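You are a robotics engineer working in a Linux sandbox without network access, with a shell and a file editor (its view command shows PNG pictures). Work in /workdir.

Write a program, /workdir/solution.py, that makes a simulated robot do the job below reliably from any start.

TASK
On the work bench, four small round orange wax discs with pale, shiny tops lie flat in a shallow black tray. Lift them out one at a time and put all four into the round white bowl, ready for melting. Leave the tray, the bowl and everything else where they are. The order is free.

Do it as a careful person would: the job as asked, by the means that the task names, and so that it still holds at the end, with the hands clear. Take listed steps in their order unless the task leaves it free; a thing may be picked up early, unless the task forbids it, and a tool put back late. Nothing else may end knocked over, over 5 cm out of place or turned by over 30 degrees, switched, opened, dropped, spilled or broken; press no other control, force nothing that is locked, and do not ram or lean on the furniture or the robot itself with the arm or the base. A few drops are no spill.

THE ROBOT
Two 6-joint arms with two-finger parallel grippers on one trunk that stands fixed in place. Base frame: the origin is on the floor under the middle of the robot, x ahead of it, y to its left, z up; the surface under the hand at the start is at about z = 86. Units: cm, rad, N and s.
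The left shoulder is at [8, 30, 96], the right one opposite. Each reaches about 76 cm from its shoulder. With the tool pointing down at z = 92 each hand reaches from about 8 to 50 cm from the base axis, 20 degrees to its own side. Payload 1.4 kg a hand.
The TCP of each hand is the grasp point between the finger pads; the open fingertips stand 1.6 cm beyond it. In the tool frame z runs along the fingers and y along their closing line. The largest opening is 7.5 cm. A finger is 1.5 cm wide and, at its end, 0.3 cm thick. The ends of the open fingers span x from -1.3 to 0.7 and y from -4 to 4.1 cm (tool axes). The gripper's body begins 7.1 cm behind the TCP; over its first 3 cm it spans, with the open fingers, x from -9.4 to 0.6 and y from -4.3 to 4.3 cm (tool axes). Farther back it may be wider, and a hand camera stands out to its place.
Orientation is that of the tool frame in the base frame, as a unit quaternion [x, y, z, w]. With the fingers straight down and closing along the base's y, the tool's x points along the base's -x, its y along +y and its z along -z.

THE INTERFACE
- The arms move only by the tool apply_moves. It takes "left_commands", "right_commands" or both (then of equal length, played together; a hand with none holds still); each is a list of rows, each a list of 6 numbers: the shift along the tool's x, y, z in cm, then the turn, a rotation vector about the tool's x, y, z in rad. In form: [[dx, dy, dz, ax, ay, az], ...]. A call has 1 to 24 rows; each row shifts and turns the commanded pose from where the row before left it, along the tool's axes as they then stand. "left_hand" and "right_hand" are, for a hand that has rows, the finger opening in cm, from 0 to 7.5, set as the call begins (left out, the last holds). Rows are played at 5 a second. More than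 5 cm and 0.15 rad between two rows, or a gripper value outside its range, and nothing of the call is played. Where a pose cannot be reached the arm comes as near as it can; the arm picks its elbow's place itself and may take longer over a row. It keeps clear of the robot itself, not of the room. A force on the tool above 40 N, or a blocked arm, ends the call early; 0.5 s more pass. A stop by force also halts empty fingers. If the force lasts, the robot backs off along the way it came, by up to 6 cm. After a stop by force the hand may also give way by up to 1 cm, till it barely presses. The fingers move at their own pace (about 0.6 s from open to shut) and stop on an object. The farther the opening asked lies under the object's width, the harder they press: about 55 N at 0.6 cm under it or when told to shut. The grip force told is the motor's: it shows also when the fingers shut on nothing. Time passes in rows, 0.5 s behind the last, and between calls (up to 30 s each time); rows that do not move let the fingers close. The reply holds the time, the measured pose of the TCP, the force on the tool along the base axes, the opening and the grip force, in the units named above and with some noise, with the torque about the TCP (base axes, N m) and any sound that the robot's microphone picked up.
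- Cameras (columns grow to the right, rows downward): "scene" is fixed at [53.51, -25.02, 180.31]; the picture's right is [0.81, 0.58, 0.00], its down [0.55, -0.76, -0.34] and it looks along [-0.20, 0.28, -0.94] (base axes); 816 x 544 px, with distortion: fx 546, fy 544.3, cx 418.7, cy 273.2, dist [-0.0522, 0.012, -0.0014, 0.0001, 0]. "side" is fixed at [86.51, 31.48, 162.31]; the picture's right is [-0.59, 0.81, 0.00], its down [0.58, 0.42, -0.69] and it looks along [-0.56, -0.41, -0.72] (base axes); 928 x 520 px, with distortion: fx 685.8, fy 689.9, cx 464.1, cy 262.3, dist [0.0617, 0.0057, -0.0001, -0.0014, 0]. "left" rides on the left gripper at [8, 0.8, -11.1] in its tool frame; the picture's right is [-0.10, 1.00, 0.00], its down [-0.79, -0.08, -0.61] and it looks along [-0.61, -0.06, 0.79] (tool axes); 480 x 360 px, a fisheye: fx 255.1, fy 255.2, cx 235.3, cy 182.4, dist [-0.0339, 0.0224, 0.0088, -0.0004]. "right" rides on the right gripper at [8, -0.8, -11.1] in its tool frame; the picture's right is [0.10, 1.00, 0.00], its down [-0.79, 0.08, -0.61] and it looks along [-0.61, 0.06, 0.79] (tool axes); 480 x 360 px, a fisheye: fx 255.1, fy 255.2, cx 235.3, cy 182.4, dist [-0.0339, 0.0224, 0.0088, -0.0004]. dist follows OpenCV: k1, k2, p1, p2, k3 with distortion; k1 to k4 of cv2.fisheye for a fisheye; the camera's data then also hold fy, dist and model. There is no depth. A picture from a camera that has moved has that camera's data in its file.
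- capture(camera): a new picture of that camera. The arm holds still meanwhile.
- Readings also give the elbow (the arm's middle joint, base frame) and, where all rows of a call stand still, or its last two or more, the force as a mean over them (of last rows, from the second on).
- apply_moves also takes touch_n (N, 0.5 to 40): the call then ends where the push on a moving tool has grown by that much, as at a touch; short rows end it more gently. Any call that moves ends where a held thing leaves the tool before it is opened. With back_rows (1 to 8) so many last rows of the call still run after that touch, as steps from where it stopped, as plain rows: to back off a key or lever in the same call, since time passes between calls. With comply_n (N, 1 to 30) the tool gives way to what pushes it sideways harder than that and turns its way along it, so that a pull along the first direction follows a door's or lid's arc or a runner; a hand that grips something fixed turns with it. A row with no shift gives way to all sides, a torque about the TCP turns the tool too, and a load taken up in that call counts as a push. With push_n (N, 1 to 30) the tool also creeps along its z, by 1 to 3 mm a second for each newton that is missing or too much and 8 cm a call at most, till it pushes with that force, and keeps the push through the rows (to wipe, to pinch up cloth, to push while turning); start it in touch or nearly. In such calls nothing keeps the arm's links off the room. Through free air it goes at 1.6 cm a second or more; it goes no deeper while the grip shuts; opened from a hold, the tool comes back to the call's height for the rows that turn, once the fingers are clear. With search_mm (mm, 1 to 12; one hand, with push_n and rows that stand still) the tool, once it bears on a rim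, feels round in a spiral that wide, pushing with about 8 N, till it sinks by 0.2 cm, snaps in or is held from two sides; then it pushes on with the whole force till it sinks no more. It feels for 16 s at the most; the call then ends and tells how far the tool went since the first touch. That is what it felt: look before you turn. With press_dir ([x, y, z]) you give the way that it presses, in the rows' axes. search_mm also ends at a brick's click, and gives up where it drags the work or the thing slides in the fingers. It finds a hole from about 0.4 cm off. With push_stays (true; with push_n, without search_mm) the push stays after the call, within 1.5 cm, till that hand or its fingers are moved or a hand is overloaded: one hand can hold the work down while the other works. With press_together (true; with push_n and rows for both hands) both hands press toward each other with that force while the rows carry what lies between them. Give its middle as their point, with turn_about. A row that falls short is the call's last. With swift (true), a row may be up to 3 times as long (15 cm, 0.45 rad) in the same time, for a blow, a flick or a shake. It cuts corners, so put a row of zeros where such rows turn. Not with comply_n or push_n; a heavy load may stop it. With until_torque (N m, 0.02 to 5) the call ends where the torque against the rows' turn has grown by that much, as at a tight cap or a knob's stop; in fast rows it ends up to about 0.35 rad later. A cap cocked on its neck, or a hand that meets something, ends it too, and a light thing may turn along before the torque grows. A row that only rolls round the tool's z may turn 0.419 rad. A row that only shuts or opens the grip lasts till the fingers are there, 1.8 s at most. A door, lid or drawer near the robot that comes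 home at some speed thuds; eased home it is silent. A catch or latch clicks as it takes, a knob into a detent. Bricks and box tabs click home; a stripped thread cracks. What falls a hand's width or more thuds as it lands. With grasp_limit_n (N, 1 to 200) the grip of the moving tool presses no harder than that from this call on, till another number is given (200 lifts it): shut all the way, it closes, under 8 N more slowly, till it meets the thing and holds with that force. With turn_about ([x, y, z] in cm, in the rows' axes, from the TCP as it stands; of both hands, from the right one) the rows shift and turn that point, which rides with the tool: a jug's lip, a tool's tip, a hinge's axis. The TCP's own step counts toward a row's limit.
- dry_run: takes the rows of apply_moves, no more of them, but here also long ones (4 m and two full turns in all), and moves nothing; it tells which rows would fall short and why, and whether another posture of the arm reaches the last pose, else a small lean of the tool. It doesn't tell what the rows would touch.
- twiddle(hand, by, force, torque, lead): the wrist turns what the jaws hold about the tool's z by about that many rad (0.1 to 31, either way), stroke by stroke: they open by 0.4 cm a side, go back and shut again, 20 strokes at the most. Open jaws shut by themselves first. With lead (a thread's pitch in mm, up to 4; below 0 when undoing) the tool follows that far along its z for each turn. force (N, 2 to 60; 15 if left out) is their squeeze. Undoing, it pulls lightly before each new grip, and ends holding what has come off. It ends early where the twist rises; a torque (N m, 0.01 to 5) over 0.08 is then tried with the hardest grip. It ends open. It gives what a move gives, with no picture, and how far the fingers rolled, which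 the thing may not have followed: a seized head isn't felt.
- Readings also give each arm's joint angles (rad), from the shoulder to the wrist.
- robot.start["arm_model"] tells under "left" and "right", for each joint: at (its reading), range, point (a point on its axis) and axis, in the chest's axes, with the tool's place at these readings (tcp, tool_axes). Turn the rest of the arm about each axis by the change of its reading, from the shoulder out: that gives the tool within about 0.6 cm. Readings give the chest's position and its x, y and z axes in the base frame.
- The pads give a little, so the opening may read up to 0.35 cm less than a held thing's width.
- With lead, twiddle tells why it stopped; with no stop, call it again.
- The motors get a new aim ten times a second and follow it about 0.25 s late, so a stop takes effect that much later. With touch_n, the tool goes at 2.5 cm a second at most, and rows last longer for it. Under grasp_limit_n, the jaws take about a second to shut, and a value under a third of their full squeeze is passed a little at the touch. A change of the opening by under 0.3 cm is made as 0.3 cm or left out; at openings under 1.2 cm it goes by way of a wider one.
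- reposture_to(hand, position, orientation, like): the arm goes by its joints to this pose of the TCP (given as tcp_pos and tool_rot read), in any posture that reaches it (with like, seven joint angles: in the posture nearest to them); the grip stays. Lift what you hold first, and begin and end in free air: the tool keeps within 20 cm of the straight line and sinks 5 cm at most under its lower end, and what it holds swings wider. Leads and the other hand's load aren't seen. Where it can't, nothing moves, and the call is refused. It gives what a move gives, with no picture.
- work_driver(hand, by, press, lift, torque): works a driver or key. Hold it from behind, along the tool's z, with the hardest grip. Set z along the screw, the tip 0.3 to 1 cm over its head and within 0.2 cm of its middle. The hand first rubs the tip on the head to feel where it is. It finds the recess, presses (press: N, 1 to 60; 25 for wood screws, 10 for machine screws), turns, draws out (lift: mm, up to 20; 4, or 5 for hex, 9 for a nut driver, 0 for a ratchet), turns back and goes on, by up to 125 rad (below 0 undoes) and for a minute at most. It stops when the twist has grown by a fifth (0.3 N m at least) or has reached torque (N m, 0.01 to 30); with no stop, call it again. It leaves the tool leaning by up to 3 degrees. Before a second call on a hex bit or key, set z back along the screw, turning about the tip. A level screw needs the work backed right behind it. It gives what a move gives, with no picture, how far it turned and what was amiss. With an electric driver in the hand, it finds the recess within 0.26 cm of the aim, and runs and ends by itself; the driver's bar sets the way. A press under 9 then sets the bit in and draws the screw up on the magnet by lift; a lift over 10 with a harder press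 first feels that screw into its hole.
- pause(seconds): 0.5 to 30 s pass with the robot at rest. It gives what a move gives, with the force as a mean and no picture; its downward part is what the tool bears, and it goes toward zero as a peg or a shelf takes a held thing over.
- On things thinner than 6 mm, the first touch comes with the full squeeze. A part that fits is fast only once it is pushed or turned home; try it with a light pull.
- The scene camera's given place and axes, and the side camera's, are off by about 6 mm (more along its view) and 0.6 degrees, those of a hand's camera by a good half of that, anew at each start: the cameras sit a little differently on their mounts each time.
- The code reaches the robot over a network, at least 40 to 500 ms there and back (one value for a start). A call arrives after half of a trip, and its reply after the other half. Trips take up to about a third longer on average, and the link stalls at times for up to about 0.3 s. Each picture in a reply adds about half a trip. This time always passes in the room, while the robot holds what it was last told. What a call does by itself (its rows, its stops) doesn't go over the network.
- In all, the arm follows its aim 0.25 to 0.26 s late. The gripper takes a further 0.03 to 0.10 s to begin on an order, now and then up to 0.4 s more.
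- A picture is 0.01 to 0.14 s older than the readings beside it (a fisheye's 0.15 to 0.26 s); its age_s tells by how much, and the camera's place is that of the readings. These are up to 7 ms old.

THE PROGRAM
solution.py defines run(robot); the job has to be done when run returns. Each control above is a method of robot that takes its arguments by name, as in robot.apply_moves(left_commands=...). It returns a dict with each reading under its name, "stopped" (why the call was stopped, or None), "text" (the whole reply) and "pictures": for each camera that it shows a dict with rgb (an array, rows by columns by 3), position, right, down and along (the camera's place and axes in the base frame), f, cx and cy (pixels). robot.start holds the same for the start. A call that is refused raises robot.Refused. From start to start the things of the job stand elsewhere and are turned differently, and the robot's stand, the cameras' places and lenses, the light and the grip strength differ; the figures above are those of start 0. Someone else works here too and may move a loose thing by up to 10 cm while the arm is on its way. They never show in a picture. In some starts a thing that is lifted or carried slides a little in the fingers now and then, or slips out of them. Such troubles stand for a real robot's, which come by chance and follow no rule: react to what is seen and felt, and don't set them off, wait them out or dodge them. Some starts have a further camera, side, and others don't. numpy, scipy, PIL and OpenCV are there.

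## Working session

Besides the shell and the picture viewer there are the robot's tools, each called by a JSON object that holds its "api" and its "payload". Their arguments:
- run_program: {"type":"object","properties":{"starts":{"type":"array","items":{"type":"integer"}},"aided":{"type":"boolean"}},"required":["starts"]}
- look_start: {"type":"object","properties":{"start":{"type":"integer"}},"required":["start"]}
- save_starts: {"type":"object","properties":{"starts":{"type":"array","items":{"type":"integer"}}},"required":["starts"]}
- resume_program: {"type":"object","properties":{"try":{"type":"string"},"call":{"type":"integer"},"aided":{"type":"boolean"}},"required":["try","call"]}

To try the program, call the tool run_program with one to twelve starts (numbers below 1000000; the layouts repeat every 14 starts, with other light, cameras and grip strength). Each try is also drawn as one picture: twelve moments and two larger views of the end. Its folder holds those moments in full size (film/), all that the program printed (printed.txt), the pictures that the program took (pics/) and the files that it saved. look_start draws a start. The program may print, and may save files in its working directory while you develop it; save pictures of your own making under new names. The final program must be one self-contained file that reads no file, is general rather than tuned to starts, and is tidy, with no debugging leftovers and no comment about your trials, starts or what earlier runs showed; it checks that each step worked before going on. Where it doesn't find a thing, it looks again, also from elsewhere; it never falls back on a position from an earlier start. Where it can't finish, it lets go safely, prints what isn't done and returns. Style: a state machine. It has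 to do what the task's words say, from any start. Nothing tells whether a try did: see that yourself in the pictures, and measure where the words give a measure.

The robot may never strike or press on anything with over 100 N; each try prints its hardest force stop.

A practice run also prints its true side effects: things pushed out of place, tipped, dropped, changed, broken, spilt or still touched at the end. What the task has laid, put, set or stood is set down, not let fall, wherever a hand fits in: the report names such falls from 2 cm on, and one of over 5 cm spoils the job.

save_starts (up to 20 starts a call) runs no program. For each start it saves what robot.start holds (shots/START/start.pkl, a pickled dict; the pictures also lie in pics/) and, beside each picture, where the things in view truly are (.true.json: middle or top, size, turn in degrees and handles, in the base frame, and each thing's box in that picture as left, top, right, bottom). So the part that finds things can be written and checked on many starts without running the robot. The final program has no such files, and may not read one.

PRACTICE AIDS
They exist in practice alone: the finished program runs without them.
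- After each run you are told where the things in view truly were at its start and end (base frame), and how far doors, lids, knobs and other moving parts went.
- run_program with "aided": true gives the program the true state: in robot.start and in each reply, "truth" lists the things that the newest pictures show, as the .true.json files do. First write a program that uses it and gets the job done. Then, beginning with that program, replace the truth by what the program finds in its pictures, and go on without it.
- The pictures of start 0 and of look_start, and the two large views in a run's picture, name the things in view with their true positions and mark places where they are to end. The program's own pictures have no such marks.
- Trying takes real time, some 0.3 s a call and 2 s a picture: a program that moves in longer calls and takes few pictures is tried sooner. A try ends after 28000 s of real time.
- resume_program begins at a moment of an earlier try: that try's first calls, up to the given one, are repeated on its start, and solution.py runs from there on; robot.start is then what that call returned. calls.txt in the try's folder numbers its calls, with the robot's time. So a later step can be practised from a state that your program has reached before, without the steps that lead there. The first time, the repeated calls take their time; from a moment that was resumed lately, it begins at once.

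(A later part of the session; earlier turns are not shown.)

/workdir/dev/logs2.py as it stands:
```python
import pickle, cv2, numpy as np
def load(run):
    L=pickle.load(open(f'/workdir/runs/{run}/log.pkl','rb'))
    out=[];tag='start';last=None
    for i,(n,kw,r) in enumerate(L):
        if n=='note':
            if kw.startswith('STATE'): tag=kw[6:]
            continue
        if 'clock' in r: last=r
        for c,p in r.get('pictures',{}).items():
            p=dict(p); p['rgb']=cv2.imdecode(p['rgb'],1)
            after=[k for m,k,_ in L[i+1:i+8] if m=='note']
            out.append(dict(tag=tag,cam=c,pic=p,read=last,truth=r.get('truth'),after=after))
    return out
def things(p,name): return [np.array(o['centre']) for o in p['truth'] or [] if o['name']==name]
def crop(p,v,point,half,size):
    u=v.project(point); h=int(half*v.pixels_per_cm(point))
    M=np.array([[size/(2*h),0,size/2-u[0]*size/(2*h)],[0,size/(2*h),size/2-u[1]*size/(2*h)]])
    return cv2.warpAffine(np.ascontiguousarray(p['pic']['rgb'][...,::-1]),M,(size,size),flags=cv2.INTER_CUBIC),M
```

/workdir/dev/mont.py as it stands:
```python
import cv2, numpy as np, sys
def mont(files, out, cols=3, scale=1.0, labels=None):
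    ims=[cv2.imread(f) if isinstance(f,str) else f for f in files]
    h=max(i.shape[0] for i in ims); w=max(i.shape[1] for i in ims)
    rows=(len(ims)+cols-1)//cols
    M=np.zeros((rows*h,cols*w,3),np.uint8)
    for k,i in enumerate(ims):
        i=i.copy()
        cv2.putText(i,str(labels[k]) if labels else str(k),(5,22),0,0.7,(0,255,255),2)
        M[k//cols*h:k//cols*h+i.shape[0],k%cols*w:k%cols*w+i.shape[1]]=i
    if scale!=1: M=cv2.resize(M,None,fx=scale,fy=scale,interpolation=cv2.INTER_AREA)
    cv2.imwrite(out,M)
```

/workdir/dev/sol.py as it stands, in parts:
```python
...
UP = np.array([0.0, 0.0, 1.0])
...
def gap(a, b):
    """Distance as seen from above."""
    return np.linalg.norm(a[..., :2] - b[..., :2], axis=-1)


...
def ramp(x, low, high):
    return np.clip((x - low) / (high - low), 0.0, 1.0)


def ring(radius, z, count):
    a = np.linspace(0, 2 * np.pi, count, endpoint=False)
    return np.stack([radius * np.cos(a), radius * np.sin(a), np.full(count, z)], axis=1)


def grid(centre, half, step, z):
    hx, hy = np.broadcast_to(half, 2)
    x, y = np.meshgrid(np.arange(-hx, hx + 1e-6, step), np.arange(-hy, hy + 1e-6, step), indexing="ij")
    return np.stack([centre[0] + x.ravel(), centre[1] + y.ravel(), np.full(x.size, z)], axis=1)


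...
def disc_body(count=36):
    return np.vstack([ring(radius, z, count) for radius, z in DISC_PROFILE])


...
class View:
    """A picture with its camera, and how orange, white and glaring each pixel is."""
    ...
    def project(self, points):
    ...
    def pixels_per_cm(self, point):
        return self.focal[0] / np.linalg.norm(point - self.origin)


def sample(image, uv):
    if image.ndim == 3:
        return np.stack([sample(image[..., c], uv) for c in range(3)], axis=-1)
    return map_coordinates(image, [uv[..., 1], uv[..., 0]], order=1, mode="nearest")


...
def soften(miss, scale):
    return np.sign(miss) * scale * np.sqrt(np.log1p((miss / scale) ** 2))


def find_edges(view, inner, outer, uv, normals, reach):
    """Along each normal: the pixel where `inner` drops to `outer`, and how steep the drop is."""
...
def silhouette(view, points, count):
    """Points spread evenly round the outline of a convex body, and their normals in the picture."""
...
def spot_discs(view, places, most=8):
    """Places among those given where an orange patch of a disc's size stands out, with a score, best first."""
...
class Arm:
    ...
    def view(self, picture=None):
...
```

```bash
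cd /workdir/dev && cat > t_wood.py <<'EOF'
from sol import *
from logs2 import *
from mont import mont
import sys
ims=[];lab=[]
for run in sys.argv[1:]:
  for p in load(run):
    if p['cam'] in('left','right') and p['tag']=='approach':
        d=[a for a in p['after'][:2] if a.startswith('disc')]
        q=float(d[0].split()[-1]) if d else -1
        if q<0.8:
            v=View(p['pic'])
            im=np.ascontiguousarray(p['pic']['rgb'][...,::-1])[20:230,130:350]
            o=cv2.cvtColor((v.orange/1.6*255).astype(np.uint8),cv2.COLOR_GRAY2BGR)[20:230,130:350]
            ims.append(np.vstack([im,o])); lab.append('%s %.0f q%.2f'%(run[9:],p['read']['clock'],q))
            print(lab[-1],'wood %.2f'%v.wood,d[:1])
mont(ims[:21],'m0.png',7,1,lab)
EOF
python3 t_wood.py 009_start0 009_start2 009_start12
```

```text
0 60 q-1.00 wood 0.47 []
0 113 q-1.00 wood 0.39 []
0 128 q0.77 wood 0.42 ['disc [55.89 -1.01 86.69] d [ 1.51 -1.38  0.69] axis [-1.58 -2.2 ] q 0.77']
0 130 q0.70 wood 0.45 ['disc [55.85 -1.14 86.76] d [0.12 0.09 0.06] axis [0.13 0.18] q 0.70']
0 132 q0.57 wood 0.46 ['disc [55.63 -0.81 86.97] d [-0.23  0.33  0.21] axis [2.02 1.58] q 0.57']
2 16 q0.12 wood 0.52 ['disc [ 58.93 -12.37  86.32] d [ 4.05  2.01 -0.08] axis [0.16 0.18] q 0.12']
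2 65 q0.74 wood 0.48 ['disc [51.55 -0.18 87.  ] d [1.05 0.44 1.  ] axis [-2.39  2.86] q 0.74']
2 67 q0.77 wood 0.50 ['disc [51.47  0.26 87.  ] d [0.12 0.2  0.04] axis [ 0.5  -0.96] q 0.77']
2 69 q0.68 wood 0.51 ['disc [51.72  0.11 86.57] d [ 0.21 -0.08 -0.43] axis [ 0.04 -3.19] q 0.68']
2 140 q0.67 wood 0.52 ['disc [55.1   1.41 85.62] d [ 1.73 -0.09 -0.38] axis [ 8.86 -0.43] q 0.67']
2 155 q0.68 wood 0.52 ['disc [54.66  1.82 86.21] d [1.28 0.32 0.21] axis [ 7.68 -0.27] q 0.68']
2 228 q0.78 wood 0.48 ['disc [50.36 -1.23 86.89] d [0.36 0.4  0.89] axis [1.85 0.49] q 0.78']
2 307 q0.67 wood 0.51 ['disc [51.45 -1.07 86.58] d [ 0.3  -0.23 -0.24] axis [-1.07  1.29] q 0.67']
12 17 q0.17 wood 0.49 ['disc [57.51 -8.29 88.15] d [ 2.88 -1.41  1.75] axis [-3.2   0.45] q 0.17']
12 70 q0.71 wood 0.48 ['disc [48.4   4.35 86.69] d [-0.05 -0.02  0.13] axis [ 0.22 -0.18] q 0.71']
12 72 q0.61 wood 0.49 ['disc [48.5   4.39 86.46] d [ 0.09  0.05 -0.23] axis [ 1.07 -3.05] q 0.61']
12 147 q0.71 wood 0.50 ['disc [47.64  5.03 86.46] d [ 0.11 -0.16  0.01] axis [ 1.11 -1.43] q 0.71']
12 148 q0.71 wood 0.49 ['disc [47.66  5.01 86.51] d [-0.05  0.06  0.04] axis [-0.27 -1.42] q 0.71']
12 185 q0.66 wood 0.47 ['disc [57.6  -3.22 87.79] d [ 0.22 -1.85  1.39] axis [-2.18 -1.29] q 0.66']
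12 187 q0.69 wood 0.48 ['disc [57.61 -3.18 87.89] d [0.01 0.04 0.1 ] axis [-1.25 -0.49] q 0.69']
12 189 q0.71 wood 0.48 ['disc [57.71 -3.15 87.83] d [ 0.11  0.03 -0.06] axis [-0.81  0.24] q 0.71']
12 211 q0.62 wood 0.47 ['disc [59.16 -2.44 87.55] d [ 0.66 -2.07  1.15] axis [-3.42 -2.75] q 0.62']
12 213 q0.61 wood 0.48 ['disc [59.33 -2.57 87.59] d [ 0.16 -0.13  0.04] axis [-3.44 -0.93] q 0.61']
12 215 q0.64 wood 0.48 ['disc [60.12 -3.12 87.39] d [ 0.79 -0.54 -0.2 ] axis [-4.8  -0.36] q 0.64']
12 236 q0.62 wood 0.48 ['disc [59.77 -3.29 87.72] d [ 0.39 -1.92  1.32] axis [-1.46 -0.36] q 0.62']
12 238 q0.66 wood 0.50 ['disc [60.32 -3.76 87.59] d [ 0.56 -0.46 -0.13] axis [-3.41  0.85] q 0.66']
12 240 q0.64 wood 0.50 ['disc [61.   -4.3  87.48] d [ 0.67 -0.55 -0.11] axis [-4.79  1.51] q 0.64']
12 262 q0.65 wood 0.45 ['disc [63.58 -4.16 86.19] d [ 3.7  -1.91 -0.21] axis [ 6.77 -4.96] q 0.65']
12 276 q0.57 wood 0.45 ['disc [60.94 -4.4  87.62] d [ 1.06 -2.15  1.22] axis [1.13 6.34] q 0.57']
12 279 q0.68 wood 0.49 ['disc [59.84 -4.07 88.22] d [-1.1   0.33  0.61] axis [0.69 3.58] q 0.68']
12 280 q0.75 wood 0.52 ['disc [58.77 -3.92 88.13] d [-1.07  0.15 -0.09] axis [8.48 2.23] q 0.75']
12 313 q0.79 wood 0.35 ['disc [47.81 -0.82 87.22] d [ 0.81 -0.32  0.82] axis [ 0.22 -1.  ] q 0.79']
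12 315 q0.79 wood 0.37 ['disc [47.96 -1.19 87.22] d [ 0.13 -0.29 -0.01] axis [ 0.72 -0.72] q 0.79']
12 317 q0.73 wood 0.39 ['disc [47.95 -1.32 87.18] d [-0.06 -0.08 -0.04] axis [ 1.39 -0.32] q 0.73']
```

View /workdir/dev/m0.png

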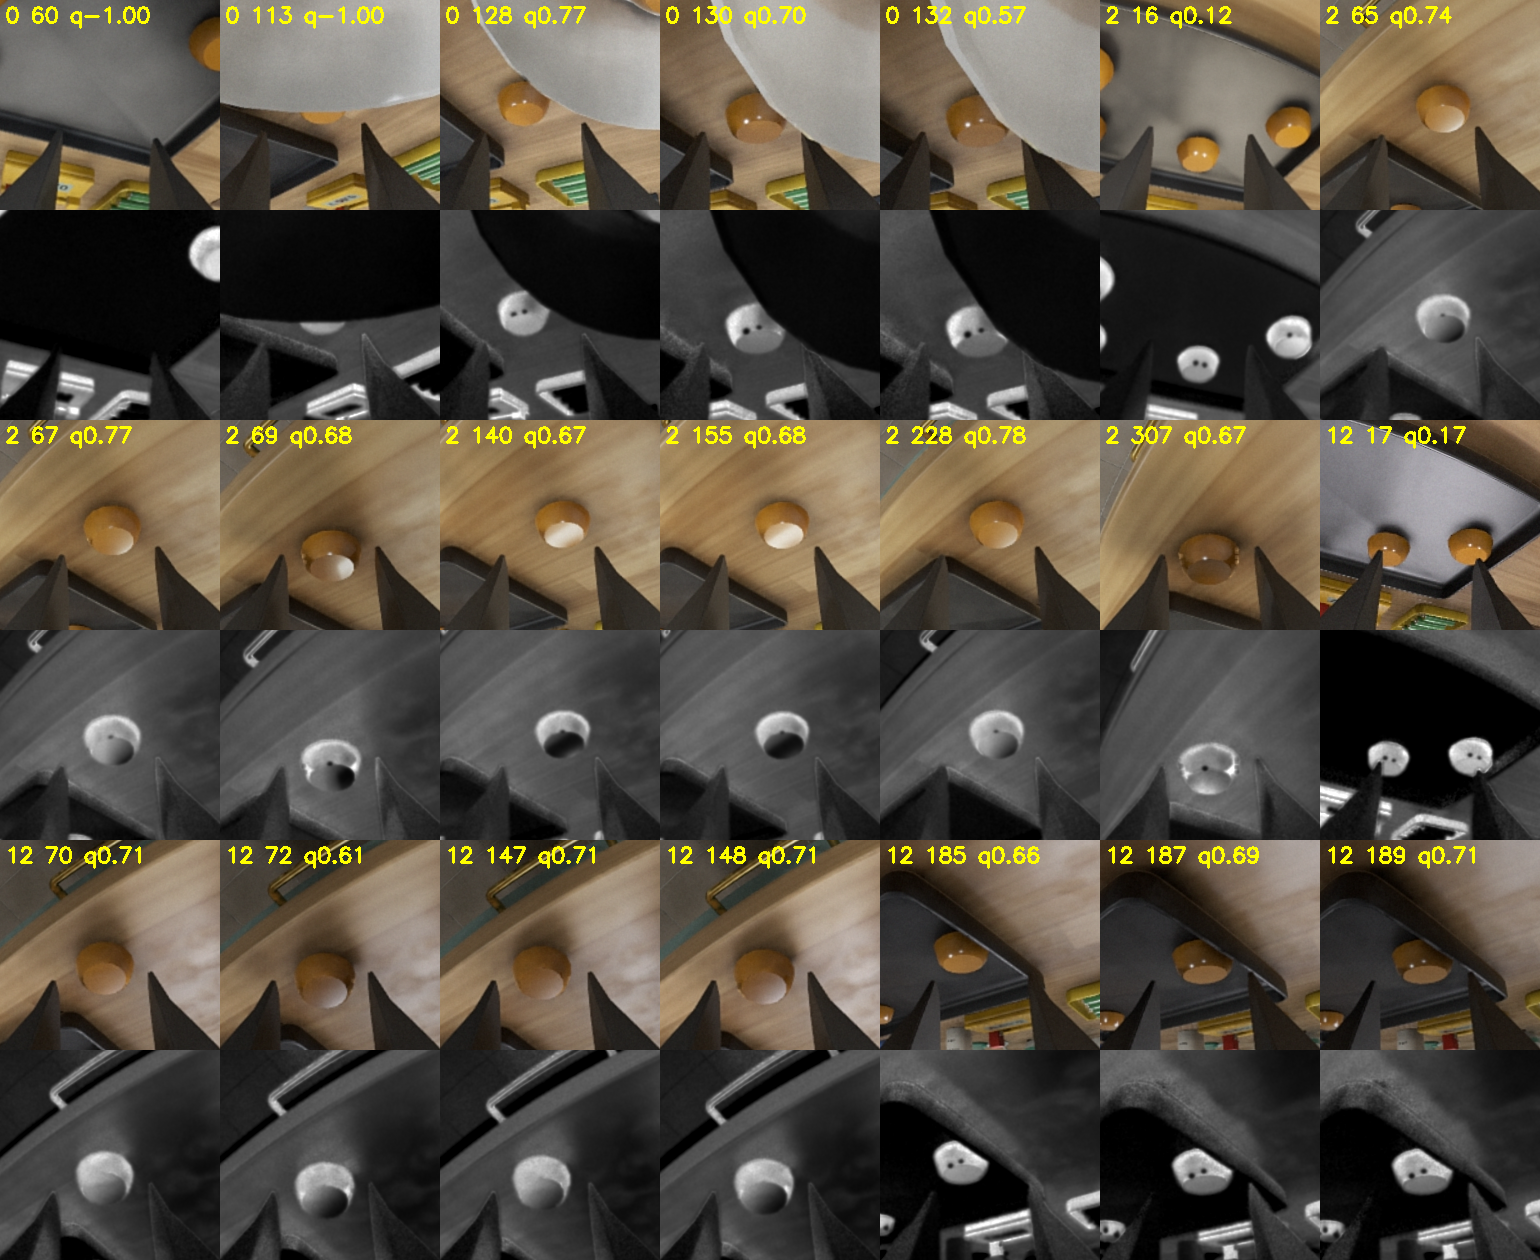

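```bash
cd /workdir/dev && cat > t_fit2.py <<'EOF'
import sol,sys,re
from sol import *
from logs2 import *
def fit2(view, place, mode):
    def pose(x, points):
        return Rotation.from_rotvec(x[3:]).apply(points) + x[:3]
    def miss(x):
        return np.sum((view.project(pose(x, outline)) - found) * normals, axis=1)
    body = disc_body()
    ground = np.median(sample(view.orange, view.project(place + ring(3.2, 0, 24))))
    outer = abs(view.orange - ground) if mode else view.orange
    inner = np.maximum(outer, view.glare)
    x = guess = np.r_[place, 0, 0, 0]
    freedom = np.array([1.5, 1.5, 1.5, 0.08, 0.08, 0.08])
    for reach in np.maximum(view.pixels_per_cm(place) * np.array([0.45, 0.3, 0.15, 0.1]), 1.5):
        points, normals = silhouette(view, pose(x, body), 56)
        outline = Rotation.from_rotvec(-x[3:]).apply(points - x[:3])
        found, drop = find_edges(view, inner, outer, view.project(points), normals, reach)
        weight = ramp(drop, *((0.08, 0.25) if mode<2 else (0.04,0.16)))
        x = least_squares(lambda x: np.r_[weight * soften(miss(x), reach / 3), (x - guess) / freedom], x).x
    return x[:3], Rotation.from_rotvec(x[3:]).apply(UP), np.mean(weight * (abs(miss(x)) < 1.0)), found, weight
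from mont import mont
ims=[]
np.set_printoptions(precision=2,suppress=True,linewidth=200)
for run in sys.argv[1:]:
  for p in load(run):
    if p['cam'] in('left','right') and p['tag']=='approach':
        d=[a for a in p['after'][:2] if a.startswith('disc')]
        if not d: continue
        q=float(d[0].split()[-1])
        if 0.3<q<0.88:
            v=View(p['pic']); s=p['cam']
            tcp=np.array(p['read'][s+'_tcp_pos']); 
            est=np.array([float(x) for x in re.search(r'\[([^\]]*)\]',d[0]).group(1).split()])
            sp=spot_discs(v,grid(est,3.5,0.25,est[2]))
            if not sp: print('none'); continue
            pl=min((a for a,_ in sp),key=lambda a:gap(a,est))
            out=[fit2(v,pl,m) for m in (0,1,2)]
            print(run[9:],round(p['read']['clock']),*['q%.2f z%.2f %s |'%(o[2],o[0][2],np.degrees(o[1][:2]).round(1)) for o in out])
            im,M=crop(p,v,pl+0.8*UP,3,200)
            for u,w in zip(*out[2][3:]):
                c=M@np.r_[u,1]; cv2.circle(im,(int(c[0]),int(c[1])),1,(0,int(255*w),int(255*(1-w))),-1)
            ims.append(im)
mont(ims[:40],'m0.png',8,1)
EOF
python3 t_fit2.py 009_start0 009_start2 009_start12
```

```text
0 128 q0.77 z87.03 [-4.5 -1.8] | q0.75 z87.10 [-3.2  1.8] | q0.76 z87.11 [-3.1  2. ] |
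0 130 q0.71 z86.96 [-4.  -0.1] | q0.64 z87.01 [-3.5  2.3] | q0.68 z87.00 [-3.5  2.5] |
0 132 q0.59 z87.10 [-1.9  1.7] | q0.55 z87.11 [-1.7  2.2] | q0.64 z87.09 [-2.   2.3] |
2 65 q0.74 z86.82 [-2.3  2.7] | q0.83 z86.84 [-2.7  3. ] | q0.86 z86.83 [-2.7  3. ] |
2 67 q0.77 z86.85 [-1.3  1.1] | q0.89 z86.85 [-1.9  1.2] | q0.92 z86.84 [-1.9  1.4] |
2 69 q0.66 z86.38 [-0.9 -2.3] | q0.72 z86.70 [-2.8  1.5] | q0.78 z86.70 [-3.1  1.5] |
2 140 q0.68 z85.58 [7.3 0.9] | q0.63 z85.84 [ 5.8 -0.2] | q0.64 z85.87 [6.1 0.2] |
2 155 q0.71 z86.27 [4.9 0.9] | q0.88 z86.86 [-1.8  2.9] | q0.88 z86.86 [-1.9  3. ] |
2 159 q0.85 z86.77 [-4.3  2. ] | q0.77 z86.75 [-4.4  1.9] | q0.87 z86.75 [-4.7  1.8] |
2 196 q0.78 z86.60 [0.1 0.7] | q0.98 z86.67 [-1.   0.5] | q0.98 z86.67 [-0.9  0.5] |
2 228 q0.74 z86.84 [-1.   2.1] | q0.88 z86.87 [-1.7  2.3] | q0.93 z86.87 [-2.   2.5] |
2 230 q0.83 z86.77 [-2.7  2.9] | q0.85 z86.77 [-2.8  3. ] | q0.90 z86.77 [-2.9  3. ] |
2 232 q0.83 z86.69 [-2.9  1.6] | q0.86 z86.70 [-3.   1.7] | q0.91 z86.70 [-3.4  2. ] |
2 305 q0.86 z86.69 [-2.5  3.2] | q0.86 z86.69 [-2.5  3.2] | q0.87 z86.69 [-2.5  3.2] |
2 307 q0.67 z86.62 [-3.7  1.9] | q0.67 z86.62 [-3.7  1.9] | q0.76 z86.59 [-3.3  2.9] |
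12 70 q0.70 z86.87 [-1.9 -0.4] | q0.68 z86.87 [-2.   0.1] | q0.71 z86.85 [-1.7 -0.6] |
12 72 q0.59 z86.61 [-1.5 -3.1] | q0.67 z86.66 [-2.1 -1.9] | q0.77 z86.74 [-2.4 -0.8] |
12 147 q0.69 z86.63 [-2.2 -0.7] | q0.67 z86.63 [-2.3 -0.7] | q0.76 z86.67 [-2.7 -0.4] |
12 148 q0.71 z86.67 [-3.3 -1.6] | q0.81 z86.67 [-3.3 -1.5] | q0.90 z86.68 [-3.6 -1.4] |
12 185 q0.71 z88.18 [-4.2 -1.1] | q0.72 z88.12 [-4.4 -1. ] | q0.62 z87.98 [-6.4 -6.2] |
12 187 q0.71 z88.15 [-5.1  0.1] | q0.67 z88.08 [-5.6 -0.1] | q0.73 z88.00 [-7.2 -0.5] |
12 189 q0.75 z88.08 [-4.9  0.1] | q0.70 z88.06 [-5.1 -0.4] | q0.73 z88.03 [-6.3 -1.4] |
12 211 q0.66 z88.13 [-4.1 -0.2] | q0.69 z88.12 [-4.4 -1.1] | q0.71 z88.10 [-5.7 -3.4] |
12 213 q0.69 z88.10 [-4.7  0.1] | q0.60 z88.05 [-5.4 -0.5] | q0.72 z88.04 [-6.1 -1.2] |
12 215 q0.67 z87.80 [-8.2 -0.3] | q0.59 z87.77 [-8.3 -0.3] | q0.74 z87.99 [-6.  -1.2] |
12 236 q0.64 z88.22 [-4.1 -0.6] | q0.66 z88.23 [-3.7 -0.4] | q0.71 z88.18 [-5.5 -2.6] |
12 238 q0.66 z88.05 [-6.4  0.5] | q0.57 z87.99 [-6.7  0.9] | q0.67 z87.85 [-9.  -0.9] |
12 240 q0.61 z87.85 [-8.9  1.4] | q0.39 z86.95 [4.7 1.2] | q0.46 z86.70 [4.2 1.2] |
12 262 q0.14 z86.56 [ 1.5 -1.9] | q0.14 z86.56 [ 1.5 -1.9] | q0.20 z86.94 [-0.8  1. ] |
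12 276 q0.91 z88.37 [-3.7  1. ] | q0.94 z88.37 [-3.8  1.1] | q0.95 z88.36 [-3.9  1. ] |
12 279 q0.91 z88.43 [-4.2  0.9] | q0.90 z88.43 [-4.2  0.8] | q0.93 z88.42 [-4.2  0.9] |
12 280 q0.75 z88.29 [ 4.  -0.3] | q0.75 z88.29 [ 4.  -0.4] | q0.75 z88.29 [ 3.9 -0.3] |
12 313 q0.77 z87.32 [1.  0.1] | q0.77 z87.32 [1.  0.1] | q0.77 z87.32 [1.  0.1] |
12 315 q0.77 z87.32 [ 1.3 -0.4] | q0.79 z87.27 [ 1.8 -0.9] | q0.79 z87.27 [ 1.8 -0.9] |
12 317 q0.70 z87.29 [ 1.8 -0.7] | q0.73 z87.27 [ 2.5 -0.6] | q0.73 z87.27 [ 2.5 -0.6] |
```

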